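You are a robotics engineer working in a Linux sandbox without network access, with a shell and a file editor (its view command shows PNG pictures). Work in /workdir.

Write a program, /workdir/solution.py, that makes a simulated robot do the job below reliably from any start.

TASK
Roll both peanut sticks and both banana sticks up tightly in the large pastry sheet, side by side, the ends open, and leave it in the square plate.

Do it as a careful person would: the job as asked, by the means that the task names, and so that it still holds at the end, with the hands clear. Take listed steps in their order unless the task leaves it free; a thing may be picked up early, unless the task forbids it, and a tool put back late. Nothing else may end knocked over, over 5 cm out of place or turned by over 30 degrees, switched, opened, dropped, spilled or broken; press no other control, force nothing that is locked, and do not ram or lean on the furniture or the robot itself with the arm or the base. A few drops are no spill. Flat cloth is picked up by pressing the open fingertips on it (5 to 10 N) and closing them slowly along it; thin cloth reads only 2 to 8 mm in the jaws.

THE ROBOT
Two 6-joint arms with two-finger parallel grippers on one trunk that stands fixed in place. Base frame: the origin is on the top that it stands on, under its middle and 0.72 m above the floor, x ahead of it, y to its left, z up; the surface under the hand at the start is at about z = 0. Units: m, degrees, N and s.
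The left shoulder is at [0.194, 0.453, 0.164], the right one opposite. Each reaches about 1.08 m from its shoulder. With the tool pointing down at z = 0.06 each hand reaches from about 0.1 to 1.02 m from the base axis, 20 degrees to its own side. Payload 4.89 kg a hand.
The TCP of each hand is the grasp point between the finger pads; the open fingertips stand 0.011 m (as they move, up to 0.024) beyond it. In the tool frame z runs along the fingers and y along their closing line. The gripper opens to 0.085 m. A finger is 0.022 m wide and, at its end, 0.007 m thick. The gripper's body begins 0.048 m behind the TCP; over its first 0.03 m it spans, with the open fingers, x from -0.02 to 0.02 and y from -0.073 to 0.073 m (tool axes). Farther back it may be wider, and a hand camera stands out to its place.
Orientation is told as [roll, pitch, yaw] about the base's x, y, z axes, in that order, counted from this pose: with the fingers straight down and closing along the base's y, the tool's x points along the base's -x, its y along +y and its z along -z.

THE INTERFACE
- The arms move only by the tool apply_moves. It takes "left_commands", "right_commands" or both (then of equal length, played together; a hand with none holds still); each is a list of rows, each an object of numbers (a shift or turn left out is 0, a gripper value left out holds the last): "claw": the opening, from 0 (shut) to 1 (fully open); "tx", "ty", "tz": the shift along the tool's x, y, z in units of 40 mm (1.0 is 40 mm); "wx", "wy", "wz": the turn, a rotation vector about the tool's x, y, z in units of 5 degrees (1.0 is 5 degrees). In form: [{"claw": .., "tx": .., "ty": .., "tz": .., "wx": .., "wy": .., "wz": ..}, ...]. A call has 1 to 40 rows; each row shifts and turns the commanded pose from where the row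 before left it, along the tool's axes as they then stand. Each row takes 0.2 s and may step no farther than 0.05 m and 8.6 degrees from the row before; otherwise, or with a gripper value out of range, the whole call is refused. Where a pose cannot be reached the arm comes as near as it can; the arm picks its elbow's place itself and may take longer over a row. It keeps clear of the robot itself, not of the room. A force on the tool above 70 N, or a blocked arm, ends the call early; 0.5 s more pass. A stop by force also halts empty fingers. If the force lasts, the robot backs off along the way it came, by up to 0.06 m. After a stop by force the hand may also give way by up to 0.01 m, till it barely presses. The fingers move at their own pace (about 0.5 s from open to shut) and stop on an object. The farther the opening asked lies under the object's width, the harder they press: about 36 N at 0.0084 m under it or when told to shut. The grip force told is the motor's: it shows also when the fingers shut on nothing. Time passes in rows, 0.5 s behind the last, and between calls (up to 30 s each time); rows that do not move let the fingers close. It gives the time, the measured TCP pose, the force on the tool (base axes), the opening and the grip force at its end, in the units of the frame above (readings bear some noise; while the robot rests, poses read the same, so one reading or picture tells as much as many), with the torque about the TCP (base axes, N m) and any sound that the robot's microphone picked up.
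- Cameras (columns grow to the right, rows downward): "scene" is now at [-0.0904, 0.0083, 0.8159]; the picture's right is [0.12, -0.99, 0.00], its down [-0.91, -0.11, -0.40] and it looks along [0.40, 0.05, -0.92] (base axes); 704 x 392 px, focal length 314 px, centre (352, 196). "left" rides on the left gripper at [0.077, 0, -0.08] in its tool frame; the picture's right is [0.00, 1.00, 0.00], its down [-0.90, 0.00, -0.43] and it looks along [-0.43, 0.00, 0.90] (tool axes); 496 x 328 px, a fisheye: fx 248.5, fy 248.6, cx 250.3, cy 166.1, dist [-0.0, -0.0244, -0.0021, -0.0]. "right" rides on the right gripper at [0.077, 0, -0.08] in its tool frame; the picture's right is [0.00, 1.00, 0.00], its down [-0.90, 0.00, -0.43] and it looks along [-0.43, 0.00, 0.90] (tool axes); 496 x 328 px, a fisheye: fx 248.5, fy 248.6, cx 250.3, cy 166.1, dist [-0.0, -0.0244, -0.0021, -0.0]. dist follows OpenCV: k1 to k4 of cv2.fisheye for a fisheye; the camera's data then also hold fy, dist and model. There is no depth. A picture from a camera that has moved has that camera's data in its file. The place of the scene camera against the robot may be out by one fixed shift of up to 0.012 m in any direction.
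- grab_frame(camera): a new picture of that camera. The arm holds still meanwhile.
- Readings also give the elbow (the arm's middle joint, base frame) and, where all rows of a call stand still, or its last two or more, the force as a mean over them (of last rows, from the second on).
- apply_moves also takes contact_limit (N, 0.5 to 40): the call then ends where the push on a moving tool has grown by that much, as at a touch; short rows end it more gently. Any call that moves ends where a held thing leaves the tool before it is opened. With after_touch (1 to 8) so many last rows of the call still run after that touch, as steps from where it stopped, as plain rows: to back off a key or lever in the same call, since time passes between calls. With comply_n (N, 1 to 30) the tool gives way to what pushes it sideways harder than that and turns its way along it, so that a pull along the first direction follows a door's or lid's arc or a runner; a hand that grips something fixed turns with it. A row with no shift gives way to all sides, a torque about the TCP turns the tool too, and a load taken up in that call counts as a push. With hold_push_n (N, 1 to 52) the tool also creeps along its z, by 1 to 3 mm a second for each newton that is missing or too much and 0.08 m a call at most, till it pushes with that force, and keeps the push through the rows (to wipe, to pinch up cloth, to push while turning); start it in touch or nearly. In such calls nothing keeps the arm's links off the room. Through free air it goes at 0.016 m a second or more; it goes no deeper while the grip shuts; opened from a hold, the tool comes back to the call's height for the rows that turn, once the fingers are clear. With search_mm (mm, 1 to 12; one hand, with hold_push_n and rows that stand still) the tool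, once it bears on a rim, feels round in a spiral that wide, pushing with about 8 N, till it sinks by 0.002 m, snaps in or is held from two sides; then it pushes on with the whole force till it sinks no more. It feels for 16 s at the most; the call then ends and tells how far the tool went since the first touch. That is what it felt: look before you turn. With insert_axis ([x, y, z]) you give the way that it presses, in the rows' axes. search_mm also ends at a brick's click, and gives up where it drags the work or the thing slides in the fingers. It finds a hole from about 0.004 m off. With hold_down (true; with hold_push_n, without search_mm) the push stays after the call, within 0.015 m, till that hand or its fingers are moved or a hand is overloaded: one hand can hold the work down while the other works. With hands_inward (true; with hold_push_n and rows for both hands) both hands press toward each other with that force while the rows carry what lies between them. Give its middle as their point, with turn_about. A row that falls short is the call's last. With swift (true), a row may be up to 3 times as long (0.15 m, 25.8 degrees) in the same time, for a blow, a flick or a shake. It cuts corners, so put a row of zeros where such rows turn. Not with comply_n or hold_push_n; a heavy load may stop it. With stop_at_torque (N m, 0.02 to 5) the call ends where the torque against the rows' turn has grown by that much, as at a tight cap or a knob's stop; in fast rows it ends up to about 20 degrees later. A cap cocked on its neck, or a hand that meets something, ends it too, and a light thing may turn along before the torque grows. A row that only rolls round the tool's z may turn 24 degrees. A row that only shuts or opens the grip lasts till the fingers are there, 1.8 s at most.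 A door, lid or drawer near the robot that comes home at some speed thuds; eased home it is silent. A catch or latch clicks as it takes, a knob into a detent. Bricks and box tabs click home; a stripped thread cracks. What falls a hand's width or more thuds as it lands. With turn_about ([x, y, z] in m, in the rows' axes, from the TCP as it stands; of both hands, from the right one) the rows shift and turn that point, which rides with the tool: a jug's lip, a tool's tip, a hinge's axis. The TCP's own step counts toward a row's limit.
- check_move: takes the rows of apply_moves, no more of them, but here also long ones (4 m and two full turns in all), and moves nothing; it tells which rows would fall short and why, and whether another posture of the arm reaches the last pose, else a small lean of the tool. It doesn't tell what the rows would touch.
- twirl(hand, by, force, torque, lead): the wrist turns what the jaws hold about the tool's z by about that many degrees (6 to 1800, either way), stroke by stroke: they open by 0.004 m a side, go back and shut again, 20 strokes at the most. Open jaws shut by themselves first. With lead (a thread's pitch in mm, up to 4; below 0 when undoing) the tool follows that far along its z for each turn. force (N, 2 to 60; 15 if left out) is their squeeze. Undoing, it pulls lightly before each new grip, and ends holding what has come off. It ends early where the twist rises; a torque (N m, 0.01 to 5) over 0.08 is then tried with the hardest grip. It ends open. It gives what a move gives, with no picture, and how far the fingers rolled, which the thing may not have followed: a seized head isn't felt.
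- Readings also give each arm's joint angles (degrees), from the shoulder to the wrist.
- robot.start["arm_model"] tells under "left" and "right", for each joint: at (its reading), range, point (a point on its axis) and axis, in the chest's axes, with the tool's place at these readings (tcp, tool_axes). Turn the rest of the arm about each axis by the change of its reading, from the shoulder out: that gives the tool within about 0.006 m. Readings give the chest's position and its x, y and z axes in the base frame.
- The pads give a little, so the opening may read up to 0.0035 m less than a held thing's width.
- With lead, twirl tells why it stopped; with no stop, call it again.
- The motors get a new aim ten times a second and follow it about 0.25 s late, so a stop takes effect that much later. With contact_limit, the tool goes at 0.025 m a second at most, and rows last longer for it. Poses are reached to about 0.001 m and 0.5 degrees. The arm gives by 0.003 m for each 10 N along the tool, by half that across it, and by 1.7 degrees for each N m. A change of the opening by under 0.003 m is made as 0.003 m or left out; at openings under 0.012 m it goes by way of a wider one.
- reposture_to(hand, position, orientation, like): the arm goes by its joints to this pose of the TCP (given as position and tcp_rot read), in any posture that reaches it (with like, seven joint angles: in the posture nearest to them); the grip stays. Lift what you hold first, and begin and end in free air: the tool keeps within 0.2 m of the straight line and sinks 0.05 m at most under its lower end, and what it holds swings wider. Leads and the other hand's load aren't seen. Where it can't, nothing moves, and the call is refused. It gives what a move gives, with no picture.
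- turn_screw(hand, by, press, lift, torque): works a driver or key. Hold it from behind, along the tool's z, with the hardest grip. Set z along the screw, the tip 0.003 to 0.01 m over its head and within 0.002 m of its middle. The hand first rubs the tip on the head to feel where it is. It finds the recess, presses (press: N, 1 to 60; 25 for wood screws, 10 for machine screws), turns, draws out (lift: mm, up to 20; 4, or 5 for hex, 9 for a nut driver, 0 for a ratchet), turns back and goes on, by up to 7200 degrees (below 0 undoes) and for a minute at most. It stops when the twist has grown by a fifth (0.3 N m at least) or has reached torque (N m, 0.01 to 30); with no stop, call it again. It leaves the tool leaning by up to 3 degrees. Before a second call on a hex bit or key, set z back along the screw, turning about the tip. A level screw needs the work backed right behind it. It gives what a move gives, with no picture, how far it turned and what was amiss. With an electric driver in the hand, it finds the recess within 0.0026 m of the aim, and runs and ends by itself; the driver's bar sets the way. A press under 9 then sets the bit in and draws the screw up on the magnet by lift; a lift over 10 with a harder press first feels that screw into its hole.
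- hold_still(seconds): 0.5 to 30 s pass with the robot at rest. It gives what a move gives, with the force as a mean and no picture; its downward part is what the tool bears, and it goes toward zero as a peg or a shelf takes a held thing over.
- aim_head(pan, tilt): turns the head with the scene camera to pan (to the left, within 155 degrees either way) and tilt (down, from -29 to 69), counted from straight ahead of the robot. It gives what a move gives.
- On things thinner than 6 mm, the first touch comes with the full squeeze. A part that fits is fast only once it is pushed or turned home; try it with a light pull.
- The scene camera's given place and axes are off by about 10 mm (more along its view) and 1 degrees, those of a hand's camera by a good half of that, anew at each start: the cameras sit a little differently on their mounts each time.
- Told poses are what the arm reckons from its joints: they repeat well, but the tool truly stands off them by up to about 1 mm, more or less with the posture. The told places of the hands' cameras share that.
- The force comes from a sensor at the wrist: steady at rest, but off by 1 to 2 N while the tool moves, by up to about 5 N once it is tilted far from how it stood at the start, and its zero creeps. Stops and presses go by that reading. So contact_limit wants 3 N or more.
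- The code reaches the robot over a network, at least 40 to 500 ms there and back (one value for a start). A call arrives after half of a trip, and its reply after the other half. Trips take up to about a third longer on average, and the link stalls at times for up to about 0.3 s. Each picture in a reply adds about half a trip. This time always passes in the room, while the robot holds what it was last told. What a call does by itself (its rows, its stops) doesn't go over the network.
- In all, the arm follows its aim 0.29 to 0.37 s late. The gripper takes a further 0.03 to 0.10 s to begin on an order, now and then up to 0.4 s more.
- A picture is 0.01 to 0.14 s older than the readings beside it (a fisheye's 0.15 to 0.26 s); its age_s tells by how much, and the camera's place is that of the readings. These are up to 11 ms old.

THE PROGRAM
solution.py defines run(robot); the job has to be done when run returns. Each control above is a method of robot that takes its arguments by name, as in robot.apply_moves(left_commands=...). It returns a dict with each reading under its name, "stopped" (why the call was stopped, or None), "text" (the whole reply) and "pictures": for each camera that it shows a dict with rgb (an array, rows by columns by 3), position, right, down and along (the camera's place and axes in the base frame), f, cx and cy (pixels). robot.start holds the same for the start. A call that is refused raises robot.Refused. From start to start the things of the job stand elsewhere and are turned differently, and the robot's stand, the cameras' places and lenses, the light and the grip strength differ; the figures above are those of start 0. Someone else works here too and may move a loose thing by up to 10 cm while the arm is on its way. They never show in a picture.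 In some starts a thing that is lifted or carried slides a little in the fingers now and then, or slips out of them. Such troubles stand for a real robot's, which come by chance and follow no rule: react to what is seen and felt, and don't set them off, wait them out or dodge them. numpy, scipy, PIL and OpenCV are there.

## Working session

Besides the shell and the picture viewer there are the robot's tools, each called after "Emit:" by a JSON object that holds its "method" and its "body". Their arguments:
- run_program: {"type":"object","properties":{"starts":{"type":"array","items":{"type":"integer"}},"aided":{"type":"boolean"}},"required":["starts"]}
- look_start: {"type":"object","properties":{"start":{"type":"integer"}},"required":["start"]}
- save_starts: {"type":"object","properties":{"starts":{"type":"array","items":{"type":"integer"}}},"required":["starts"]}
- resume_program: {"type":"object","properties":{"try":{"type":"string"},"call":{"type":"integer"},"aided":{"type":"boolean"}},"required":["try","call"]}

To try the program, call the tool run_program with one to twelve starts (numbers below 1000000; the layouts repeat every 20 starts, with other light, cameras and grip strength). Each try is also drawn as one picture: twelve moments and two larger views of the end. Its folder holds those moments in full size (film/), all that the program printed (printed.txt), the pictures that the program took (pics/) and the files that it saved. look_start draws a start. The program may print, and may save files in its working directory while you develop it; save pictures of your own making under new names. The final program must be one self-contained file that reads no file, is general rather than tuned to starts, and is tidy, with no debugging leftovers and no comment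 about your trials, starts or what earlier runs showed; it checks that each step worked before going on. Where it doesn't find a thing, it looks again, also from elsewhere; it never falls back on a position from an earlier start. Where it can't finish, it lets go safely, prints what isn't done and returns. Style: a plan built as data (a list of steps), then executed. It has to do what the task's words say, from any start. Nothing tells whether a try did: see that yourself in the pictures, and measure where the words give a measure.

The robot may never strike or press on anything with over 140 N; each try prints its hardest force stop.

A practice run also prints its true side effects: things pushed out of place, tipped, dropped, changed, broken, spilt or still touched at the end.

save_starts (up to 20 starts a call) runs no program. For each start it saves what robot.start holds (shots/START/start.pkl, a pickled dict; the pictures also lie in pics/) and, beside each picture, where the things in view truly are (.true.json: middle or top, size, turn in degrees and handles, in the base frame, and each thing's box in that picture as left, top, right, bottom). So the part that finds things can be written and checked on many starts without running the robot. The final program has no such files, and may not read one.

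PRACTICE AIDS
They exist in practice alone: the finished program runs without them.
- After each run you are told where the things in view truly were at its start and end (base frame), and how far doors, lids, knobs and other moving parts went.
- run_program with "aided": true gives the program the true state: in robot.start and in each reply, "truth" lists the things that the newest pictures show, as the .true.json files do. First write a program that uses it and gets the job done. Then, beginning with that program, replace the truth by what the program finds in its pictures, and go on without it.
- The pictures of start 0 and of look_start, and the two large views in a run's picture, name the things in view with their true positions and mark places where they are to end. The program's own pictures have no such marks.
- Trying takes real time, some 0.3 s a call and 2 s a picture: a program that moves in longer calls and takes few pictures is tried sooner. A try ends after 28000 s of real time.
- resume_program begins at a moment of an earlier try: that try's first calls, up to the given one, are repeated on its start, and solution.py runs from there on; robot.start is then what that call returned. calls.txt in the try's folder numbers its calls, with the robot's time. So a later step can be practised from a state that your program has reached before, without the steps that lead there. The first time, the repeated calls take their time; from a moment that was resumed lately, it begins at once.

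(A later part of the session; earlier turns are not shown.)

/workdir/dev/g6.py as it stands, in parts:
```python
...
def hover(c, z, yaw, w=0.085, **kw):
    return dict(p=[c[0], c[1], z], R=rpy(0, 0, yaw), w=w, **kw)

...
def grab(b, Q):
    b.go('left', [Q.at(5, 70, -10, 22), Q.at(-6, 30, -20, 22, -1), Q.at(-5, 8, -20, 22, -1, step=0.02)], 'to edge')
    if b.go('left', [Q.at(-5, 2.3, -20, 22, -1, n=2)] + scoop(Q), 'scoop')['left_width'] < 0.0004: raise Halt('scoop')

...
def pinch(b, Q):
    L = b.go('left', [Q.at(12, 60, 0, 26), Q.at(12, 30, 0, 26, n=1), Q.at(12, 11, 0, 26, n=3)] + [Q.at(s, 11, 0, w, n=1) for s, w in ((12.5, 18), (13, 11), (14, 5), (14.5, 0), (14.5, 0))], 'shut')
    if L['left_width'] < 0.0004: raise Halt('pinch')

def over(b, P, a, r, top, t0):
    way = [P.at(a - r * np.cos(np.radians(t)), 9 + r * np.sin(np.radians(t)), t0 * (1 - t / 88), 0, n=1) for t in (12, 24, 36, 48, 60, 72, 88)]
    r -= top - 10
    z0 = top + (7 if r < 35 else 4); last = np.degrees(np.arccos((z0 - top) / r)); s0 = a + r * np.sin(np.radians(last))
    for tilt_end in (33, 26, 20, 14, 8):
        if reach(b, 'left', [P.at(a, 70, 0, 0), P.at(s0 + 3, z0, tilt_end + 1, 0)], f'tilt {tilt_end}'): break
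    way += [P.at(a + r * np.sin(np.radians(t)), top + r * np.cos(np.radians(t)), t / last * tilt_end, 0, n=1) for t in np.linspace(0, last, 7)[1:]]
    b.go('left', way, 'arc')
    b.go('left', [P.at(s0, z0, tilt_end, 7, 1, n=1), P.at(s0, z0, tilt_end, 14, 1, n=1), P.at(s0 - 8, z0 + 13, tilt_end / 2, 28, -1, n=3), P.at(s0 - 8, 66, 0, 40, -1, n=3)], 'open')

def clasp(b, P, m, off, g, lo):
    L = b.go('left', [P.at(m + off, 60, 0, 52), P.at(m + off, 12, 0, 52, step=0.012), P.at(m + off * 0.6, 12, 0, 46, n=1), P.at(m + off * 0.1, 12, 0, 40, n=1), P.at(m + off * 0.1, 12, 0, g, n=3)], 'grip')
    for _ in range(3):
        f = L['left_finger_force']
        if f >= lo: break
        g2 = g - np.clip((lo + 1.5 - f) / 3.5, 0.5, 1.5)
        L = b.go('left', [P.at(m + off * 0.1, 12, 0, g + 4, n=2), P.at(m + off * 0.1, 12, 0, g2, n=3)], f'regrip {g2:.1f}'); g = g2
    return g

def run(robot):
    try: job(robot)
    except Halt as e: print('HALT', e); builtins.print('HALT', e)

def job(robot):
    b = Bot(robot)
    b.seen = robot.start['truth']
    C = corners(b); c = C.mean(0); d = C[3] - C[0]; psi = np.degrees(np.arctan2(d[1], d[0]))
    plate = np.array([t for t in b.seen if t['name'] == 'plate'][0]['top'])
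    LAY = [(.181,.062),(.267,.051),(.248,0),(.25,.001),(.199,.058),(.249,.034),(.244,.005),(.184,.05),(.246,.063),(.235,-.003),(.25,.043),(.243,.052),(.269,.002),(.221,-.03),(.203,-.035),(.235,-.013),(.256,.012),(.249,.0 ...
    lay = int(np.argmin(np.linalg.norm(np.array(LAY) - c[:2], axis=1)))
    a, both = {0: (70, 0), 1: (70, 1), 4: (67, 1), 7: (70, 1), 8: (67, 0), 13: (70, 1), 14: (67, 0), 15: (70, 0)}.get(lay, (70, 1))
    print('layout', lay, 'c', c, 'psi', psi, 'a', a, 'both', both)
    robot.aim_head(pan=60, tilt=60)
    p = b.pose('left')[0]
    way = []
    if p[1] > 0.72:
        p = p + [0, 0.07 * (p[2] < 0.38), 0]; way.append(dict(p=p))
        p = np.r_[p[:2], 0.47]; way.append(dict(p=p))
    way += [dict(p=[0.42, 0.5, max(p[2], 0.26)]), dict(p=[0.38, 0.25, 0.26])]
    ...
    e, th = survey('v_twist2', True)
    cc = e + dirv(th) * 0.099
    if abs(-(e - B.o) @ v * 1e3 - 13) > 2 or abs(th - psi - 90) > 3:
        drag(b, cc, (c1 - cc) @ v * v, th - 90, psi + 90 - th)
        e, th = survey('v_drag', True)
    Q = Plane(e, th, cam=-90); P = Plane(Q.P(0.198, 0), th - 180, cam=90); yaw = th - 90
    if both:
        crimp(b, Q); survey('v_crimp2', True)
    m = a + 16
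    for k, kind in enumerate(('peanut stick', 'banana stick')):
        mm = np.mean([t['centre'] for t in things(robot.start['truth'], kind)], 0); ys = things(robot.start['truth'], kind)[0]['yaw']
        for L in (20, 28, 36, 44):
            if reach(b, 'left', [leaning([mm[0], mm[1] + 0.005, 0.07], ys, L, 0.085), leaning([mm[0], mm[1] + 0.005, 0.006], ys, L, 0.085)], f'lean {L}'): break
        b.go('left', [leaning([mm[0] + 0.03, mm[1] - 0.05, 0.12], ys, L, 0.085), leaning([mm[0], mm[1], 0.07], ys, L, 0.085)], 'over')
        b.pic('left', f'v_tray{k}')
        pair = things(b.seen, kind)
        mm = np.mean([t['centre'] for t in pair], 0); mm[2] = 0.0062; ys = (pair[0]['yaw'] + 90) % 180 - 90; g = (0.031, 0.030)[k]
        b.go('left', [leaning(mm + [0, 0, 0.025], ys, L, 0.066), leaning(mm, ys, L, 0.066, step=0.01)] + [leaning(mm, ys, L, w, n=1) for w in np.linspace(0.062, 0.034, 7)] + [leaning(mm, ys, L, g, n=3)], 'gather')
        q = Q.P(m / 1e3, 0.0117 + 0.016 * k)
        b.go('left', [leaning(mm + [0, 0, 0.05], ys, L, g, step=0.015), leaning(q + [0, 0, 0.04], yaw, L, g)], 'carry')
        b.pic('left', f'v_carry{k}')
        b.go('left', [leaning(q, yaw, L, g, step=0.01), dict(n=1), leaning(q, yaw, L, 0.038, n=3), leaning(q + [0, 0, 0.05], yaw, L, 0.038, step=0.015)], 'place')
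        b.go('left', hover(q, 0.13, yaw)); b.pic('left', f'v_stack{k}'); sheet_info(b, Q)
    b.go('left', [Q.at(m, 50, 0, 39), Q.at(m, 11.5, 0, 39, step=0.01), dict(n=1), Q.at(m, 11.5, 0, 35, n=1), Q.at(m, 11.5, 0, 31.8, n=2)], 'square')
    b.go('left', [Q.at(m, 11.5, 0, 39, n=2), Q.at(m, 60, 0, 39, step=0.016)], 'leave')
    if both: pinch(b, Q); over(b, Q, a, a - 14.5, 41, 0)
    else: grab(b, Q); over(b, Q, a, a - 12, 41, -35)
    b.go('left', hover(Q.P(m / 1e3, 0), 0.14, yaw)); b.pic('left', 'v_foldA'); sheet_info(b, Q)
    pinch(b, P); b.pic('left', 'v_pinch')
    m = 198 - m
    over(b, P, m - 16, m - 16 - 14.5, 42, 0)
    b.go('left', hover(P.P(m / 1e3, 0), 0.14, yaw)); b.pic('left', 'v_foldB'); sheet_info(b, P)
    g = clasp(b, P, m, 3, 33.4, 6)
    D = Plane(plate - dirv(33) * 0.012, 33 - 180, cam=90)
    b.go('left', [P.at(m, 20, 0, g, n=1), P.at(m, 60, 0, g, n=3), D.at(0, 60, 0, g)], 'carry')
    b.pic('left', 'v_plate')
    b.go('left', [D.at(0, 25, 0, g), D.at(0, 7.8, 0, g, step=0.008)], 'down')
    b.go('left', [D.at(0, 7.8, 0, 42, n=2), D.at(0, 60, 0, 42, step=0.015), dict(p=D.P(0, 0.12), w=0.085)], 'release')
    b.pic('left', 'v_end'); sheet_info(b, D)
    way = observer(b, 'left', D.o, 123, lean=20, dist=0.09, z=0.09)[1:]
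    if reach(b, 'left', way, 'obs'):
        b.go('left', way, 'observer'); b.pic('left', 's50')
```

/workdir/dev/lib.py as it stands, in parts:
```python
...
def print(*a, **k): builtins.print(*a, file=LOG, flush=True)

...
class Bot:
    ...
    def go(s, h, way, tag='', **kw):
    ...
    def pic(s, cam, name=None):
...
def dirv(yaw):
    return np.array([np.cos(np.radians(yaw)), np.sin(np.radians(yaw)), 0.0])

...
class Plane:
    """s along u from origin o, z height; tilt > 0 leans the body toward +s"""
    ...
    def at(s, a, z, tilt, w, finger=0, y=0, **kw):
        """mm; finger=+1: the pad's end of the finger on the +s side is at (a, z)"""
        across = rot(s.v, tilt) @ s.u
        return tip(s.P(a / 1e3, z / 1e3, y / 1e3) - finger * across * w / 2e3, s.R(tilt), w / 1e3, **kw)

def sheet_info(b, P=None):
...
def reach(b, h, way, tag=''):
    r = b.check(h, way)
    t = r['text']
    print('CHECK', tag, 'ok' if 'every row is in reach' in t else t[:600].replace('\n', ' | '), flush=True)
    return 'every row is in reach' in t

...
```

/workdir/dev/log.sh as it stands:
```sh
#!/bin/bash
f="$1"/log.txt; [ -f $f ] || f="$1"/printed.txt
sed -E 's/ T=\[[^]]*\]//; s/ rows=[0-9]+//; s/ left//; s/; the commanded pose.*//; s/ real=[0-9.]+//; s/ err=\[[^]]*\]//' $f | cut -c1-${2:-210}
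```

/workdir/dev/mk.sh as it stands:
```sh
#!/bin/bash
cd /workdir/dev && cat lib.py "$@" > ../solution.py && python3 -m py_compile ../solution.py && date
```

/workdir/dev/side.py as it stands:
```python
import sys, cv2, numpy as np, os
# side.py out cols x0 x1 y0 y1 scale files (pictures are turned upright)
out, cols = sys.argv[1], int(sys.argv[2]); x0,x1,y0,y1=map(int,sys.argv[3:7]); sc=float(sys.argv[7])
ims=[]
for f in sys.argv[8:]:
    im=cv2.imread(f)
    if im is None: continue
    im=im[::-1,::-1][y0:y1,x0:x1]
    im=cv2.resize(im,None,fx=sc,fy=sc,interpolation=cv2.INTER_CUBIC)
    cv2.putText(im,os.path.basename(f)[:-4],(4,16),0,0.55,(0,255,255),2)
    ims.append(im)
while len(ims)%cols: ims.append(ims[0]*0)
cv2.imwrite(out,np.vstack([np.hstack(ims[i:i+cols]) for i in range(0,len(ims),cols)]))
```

View /tmp/a.png

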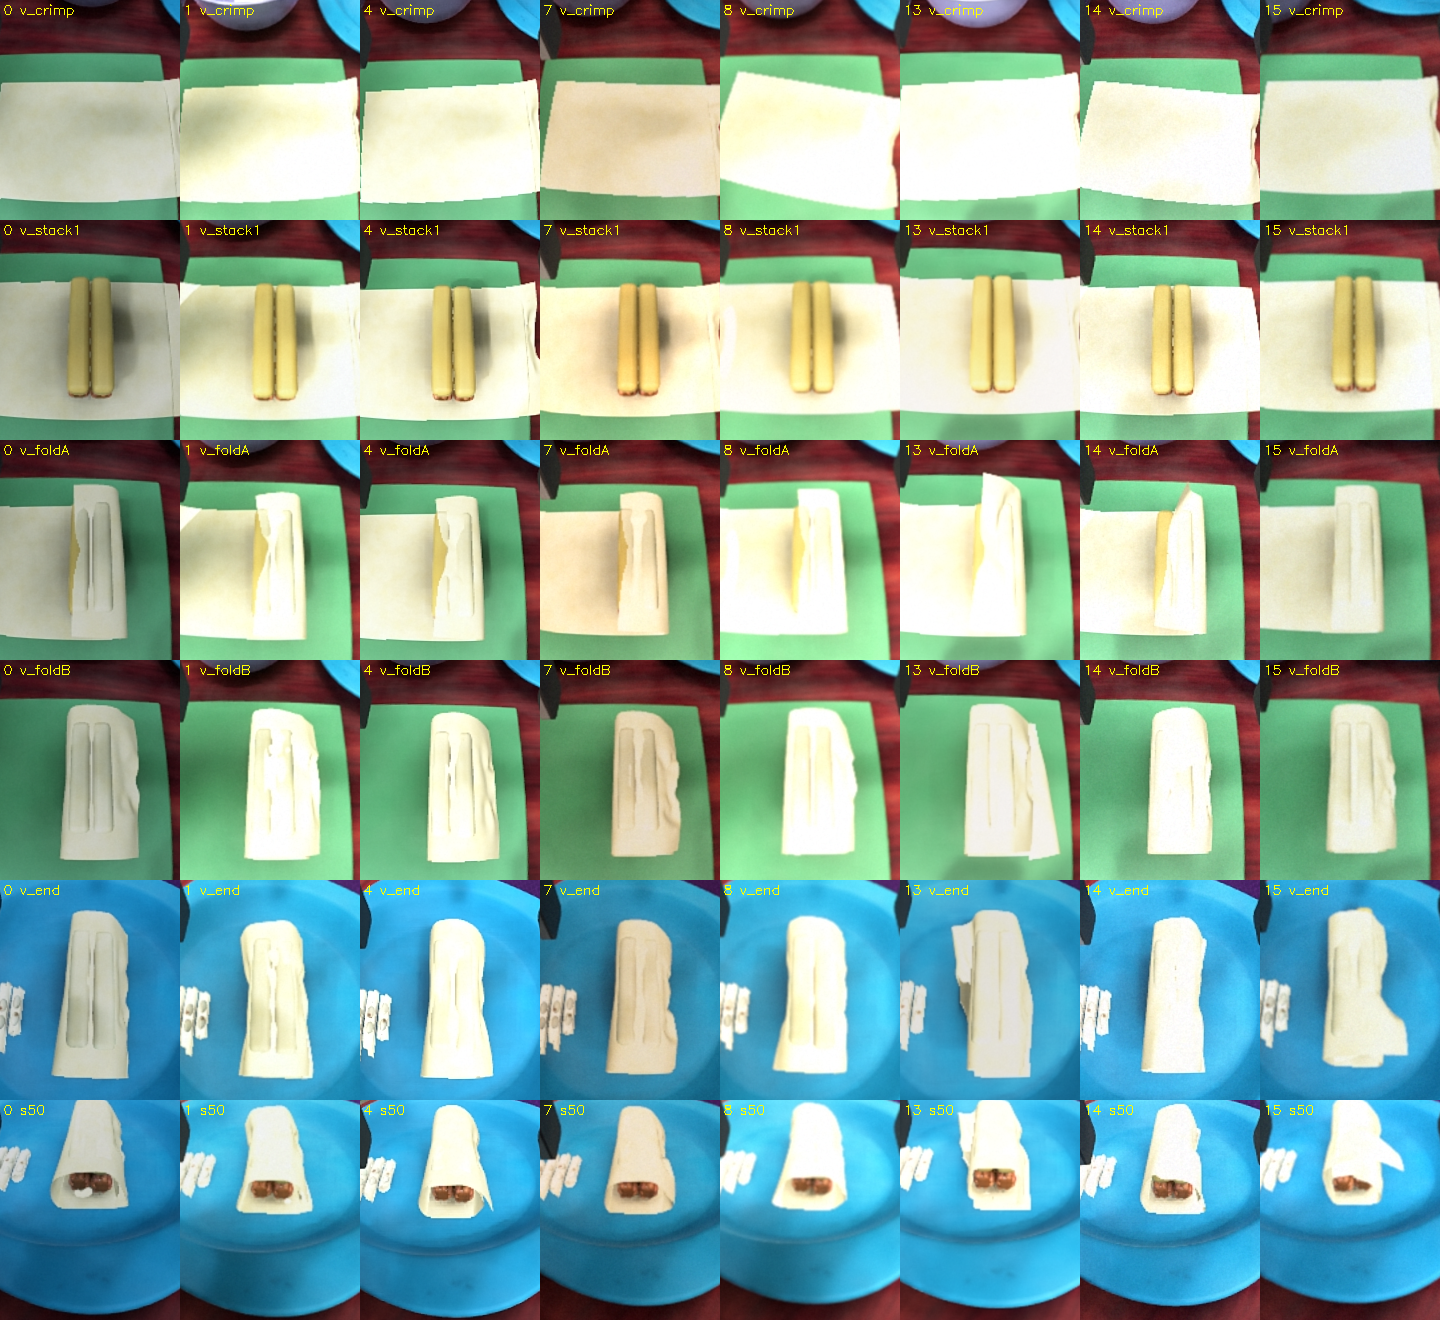

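```bash
cd /workdir; grep -h "CHECK tilt" runs/038_*/log.txt | cut -c1-24 | tr '\n' ';'; echo; dev/log.sh runs/038_start15 200 | tail -12; python3 - <<'E'
import pickle
for n in ('v_foldB','v_plate','v_end'):
    p,t=pickle.load(open(f'/workdir/runs/038_start15/{n}.pkl','rb'))
    print([ {k:v for k,v in x.items() if k not in('box','size')} for x in t if x['name'].endswith('stick')][:4])
E
cd runs; python3 ../dev/side.py /tmp/a.png 4 100 400 0 300 1.2 038_start15/v_foldB.png 038_start15/v_plate.png 038_start15/v_end.png 038_start15/s50.png 038_start13/v_foldA.png 038_start13/v_pinch.png 038_start14/v_foldA.png 038_start14/v_pinch.png
```

```text
CHECK tilt 33 left hand ;CHECK tilt 26 ok;CHECK tilt 33 ok;CHECK tilt 33 ok;CHECK tilt 33 ok;CHECK tilt 33 ok;CHECK tilt 33 ok;CHECK tilt 33 ok;CHECK tilt 33 ok;CHECK tilt 33 ok;CHECK tilt 33 ok;CHECK tilt 33 ok;CHECK tilt 33 ok;CHECK tilt 33 ok;CHECK tilt 33 ok;CHECK tilt 33 ok;CHECK tilt 33 ok;
[62] open t=108.0 p=[ 0.2198 -0.0867  0.0887] rot=[0.2, 0.3, -14.4] F=[0.3, 0.2, -0.4] w=0.0396 gf=0.0 
[63]  t=109.0 p=[ 0.231  -0.0427  0.1397] rot=[-0.1, 0.2, -14.4] F=[0.2, -0.1, 0.2] w=0.0852 gf=0.0 
    sheet [[146, 61, 17], [147, -60, 18], [98, -63, 41], [98, 62, 41]] top 0.046 open 0.3
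     [('p', 104, -1, 17, -14.0, 0), ('p', 120, -1, 17, -14.0, 0), ('b', 104, 0, 33, -14.0, 0), ('b', 120, 1, 33, -14.0, 0)]
[65] grip t=113.1 p=[ 0.2309 -0.0429  0.0355] rot=[0.0, 0.2, -14.1] F=[0.3, 0.5, 1.6] w=0.036 gf=14.7 
[66] carry t=116.1 p=[ 0.4705 -0.2068  0.0821] rot=[-0.1, 0.3, -56.7] F=[0.3, 0.1, -0.8] w=0.0348 gf=8.2 
[68] down t=117.7 p=[ 0.4696 -0.2079  0.0326] rot=[0.2, -0.3, -57.2] F=[0.8, 0.5, 1.7] w=0.0348 gf=7.9 
[69] release t=119.8 p=[ 0.4703 -0.2069  0.1189] rot=[-0.2, 0.1, -57.2] F=[0.0, 0.3, 0.6] w=0.0852 gf=0.1 
    sheet [[27, 60, 23], [35, -54, 35], [-14, -58, 32], [-17, 63, 33]] top 0.046 open 0.26
     [('p', -8, -1, 13, -57.0, 90), ('p', 8, 2, 13, -57.0, 90), ('b', -8, 4, 29, -57.0, 90), ('b', 8, 27, 29, -57.0, 90)]
CHECK obs ok
[72] observer t=121.2 p=[ 0.4204 -0.1325  0.0901] rot=[0.0, -20.2, -56.8] F=[0.4, 0.7, -0.9] w=0.0852 gf=0.0 
[{'name': 'peanut stick', 'centre': [0.232, -0.035, 0.017], 'yaw': -14.0, 'tilt': 0, 'foot_top_z': [0.009, 0.025]}, {'name': 'peanut stick', 'centre': [0.228, -0.051, 0.017], 'yaw': -14.0, 'tilt': 0, 'foot_top_z': [0.009, 0.025]}, {'name': 'banana stick', 'centre': [0.233, -0.035, 0.033], 'yaw': -14.0, 'tilt': 0, 'foot_top_z': [0.025, 0.041]}, {'name': 'banana stick', 'centre': [0.23, -0.051, 0.033], 'yaw': -14.0, 'tilt': 0, 'foot_top_z': [0.025, 0.041]}]
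[{'name': 'peanut stick', 'centre': [0.476, -0.202, 0.062], 'yaw': -57.0, 'tilt': 91, 'foot_top_z': [0.053, 0.071]}, {'name': 'peanut stick', 'centre': [0.464, -0.212, 0.062], 'yaw': -57.0, 'tilt': 89, 'foot_top_z': [0.053, 0.071]}, {'name': 'banana stick', 'centre': [0.479, -0.206, 0.08], 'yaw': -57.0, 'tilt': 91, 'foot_top_z': [0.07, 0.09]}, {'name': 'banana stick', 'centre': [0.478, -0.234, 0.082], 'yaw': -57.0, 'tilt': 89, 'foot_top_z': [0.072, 0.092]}]
[{'name': 'peanut stick', 'centre': [0.476, -0.203, 0.013], 'yaw': -57.0, 'tilt': 90, 'foot_top_z': [0.005, 0.021]}, {'name': 'peanut stick', 'centre': [0.464, -0.214, 0.013], 'yaw': -57.0, 'tilt': 90, 'foot_top_z': [0.005, 0.021]}, {'name': 'banana stick', 'centre': [0.479, -0.207, 0.029], 'yaw': -57.0, 'tilt': 90, 'foot_top_z': [0.021, 0.037]}, {'name': 'banana stick', 'centre': [0.478, -0.235, 0.029], 'yaw': -57.0, 'tilt': 90, 'foot_top_z': [0.021, 0.037]}]
```

View /tmp/a.png

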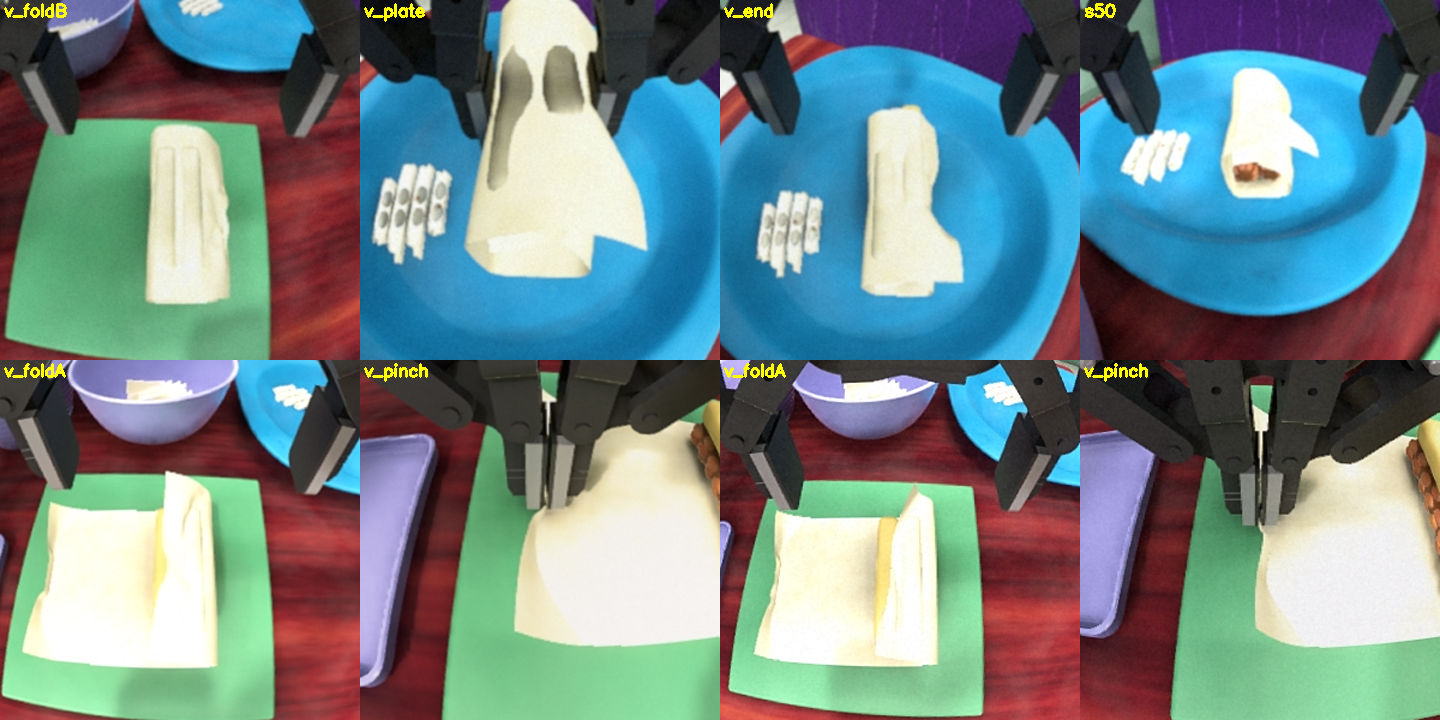

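```bash
cd /workdir; grep -h -E "\] (grip|regrip|carry)" runs/026_start17/log.txt | tail -3 | sed -E 's/ rows.*w=/ w=/'; python3 - <<'E'
s=open('dev/g6.py').read()
i=s.index('def over('); j=s.index('def run(')
s=s[:i]+'''def over(b, P, a, r, top, t0):
    first = [P.at(a - r * np.cos(np.radians(t)), 9 + r * np.sin(np.radians(t)), t0 * (1 - t / 88), 0, n=1) for t in (12, 24, 36, 48, 60, 72, 88)]
    r -= top - 10
    z0 = top + (8.5 if r < 35 else 4); last = np.degrees(np.arccos((z0 - top) / r)); s0 = a + r * np.sin(np.radians(last))
    for te in (60, 52, 45, 39, 33, 26, 20, 14, 8):
        if reach(b, 'left', [P.at(a, 70, 0, 0), P.at(s0 + 3, z0, te + 1, 0)], f'tilt {te}'): break
    b.go('left', first + [P.at(a + r * np.sin(np.radians(t)), top + r * np.cos(np.radians(t)), t / last * te, 0, n=1) for t in np.linspace(0, last, 9)[1:]], 'arc')
    if te > 40:
        back = 16 * np.array([np.sin(np.radians(te - 10)), np.cos(np.radians(te - 10))])
        b.go('left', [P.at(s0, z0, te, 7, 1, n=1), P.at(s0, z0, te, 14, 1, n=1), P.at(s0 + back[0], z0 + back[1], te - 5, 14, 1, n=3), P.at(s0 + 10, 75, 0, 14)], 'open')
    else:
        b.go('left', [P.at(s0, z0, te, 7, 1, n=1), P.at(s0, z0, te, 14, 1, n=1), P.at(s0 - 8, z0 + 13, te / 2, 28, -1, n=3), P.at(s0 - 8, 66, 0, 40, -1, n=3)], 'open')

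def clasp(b, P, m, off, k):
    g = 34.8 - 5 / k
    L = b.go('left', [P.at(m + off, 60, 0, 52), P.at(m + off, 12, 0, 52, step=0.012), P.at(m + off * 0.6, 12, 0, 46, n=1), P.at(m + off * 0.1, 12, 0, 40, n=1), P.at(m + off * 0.1, 12, 0, g, n=3)], 'grip')
    for _ in range(5):
        f = L['left_finger_force']
        if 5 <= f <= 8.5: break
        g += np.clip((f - 6.7) / k * 0.8, -1.5, 2)
        L = b.go('left', [P.at(m + off * 0.1, 12, 0, g + 5, n=2), P.at(m + off * 0.1, 12, 0, g, n=3)], f'regrip {g:.1f}')
    return g

'''+s[j:]
s=s.replace("{0: (70, 0), 1: (70, 1), 4: (67, 1), 7: (70, 1), 8: (67, 0), 13: (70, 1), 14: (67, 0), 15: (70, 0)}","{0: (72, 1), 7: (72, 0), 8: (70, 1), 13: (72, 0), 14: (72, 1), 15: (70, 0)}")
s=s.replace("    m = a + 16\n","    m = 198 - a - 16\n")
i=s.index("    if both: pinch(b, Q)"); j=s.index("    b.go('left', [P.at(m, 20")
s=s[:i]+'''    pinch(b, P); k = b.last['left_finger_force'] / 8.4
    over(b, P, a, a - 14.5, 41, 0)
    b.go('left', hover(Q.P(m / 1e3, 0), 0.14, yaw)); b.pic('left', 'v_foldA'); sheet_info(b, P)
    if both: pinch(b, Q); over(b, Q, m - 16, m - 16 - 14.5, 42, 0)
    else: grab(b, Q); over(b, Q, m - 16, m - 16 - 12, 42, -35)
    P = Q
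    b.go('left', hover(P.P(m / 1e3, 0), 0.14, yaw)); b.pic('left', 'v_foldB'); sheet_info(b, P)
    g = clasp(b, P, m, 3, k)
    D = Plane(plate - dirv(33) * 0.012, 33, cam=-90)
'''+s[j:]
open('dev/g7.py','w').write(s)
E
dev/mk.sh g7.py
```

```text
[60] regrip 30.4 left w=0.0299 gf=0.1 
[61] regrip 28.9 left w=0.0291 gf=0.4 
[62] carry left w=0.0291 gf=0.1 
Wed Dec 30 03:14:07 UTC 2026
```

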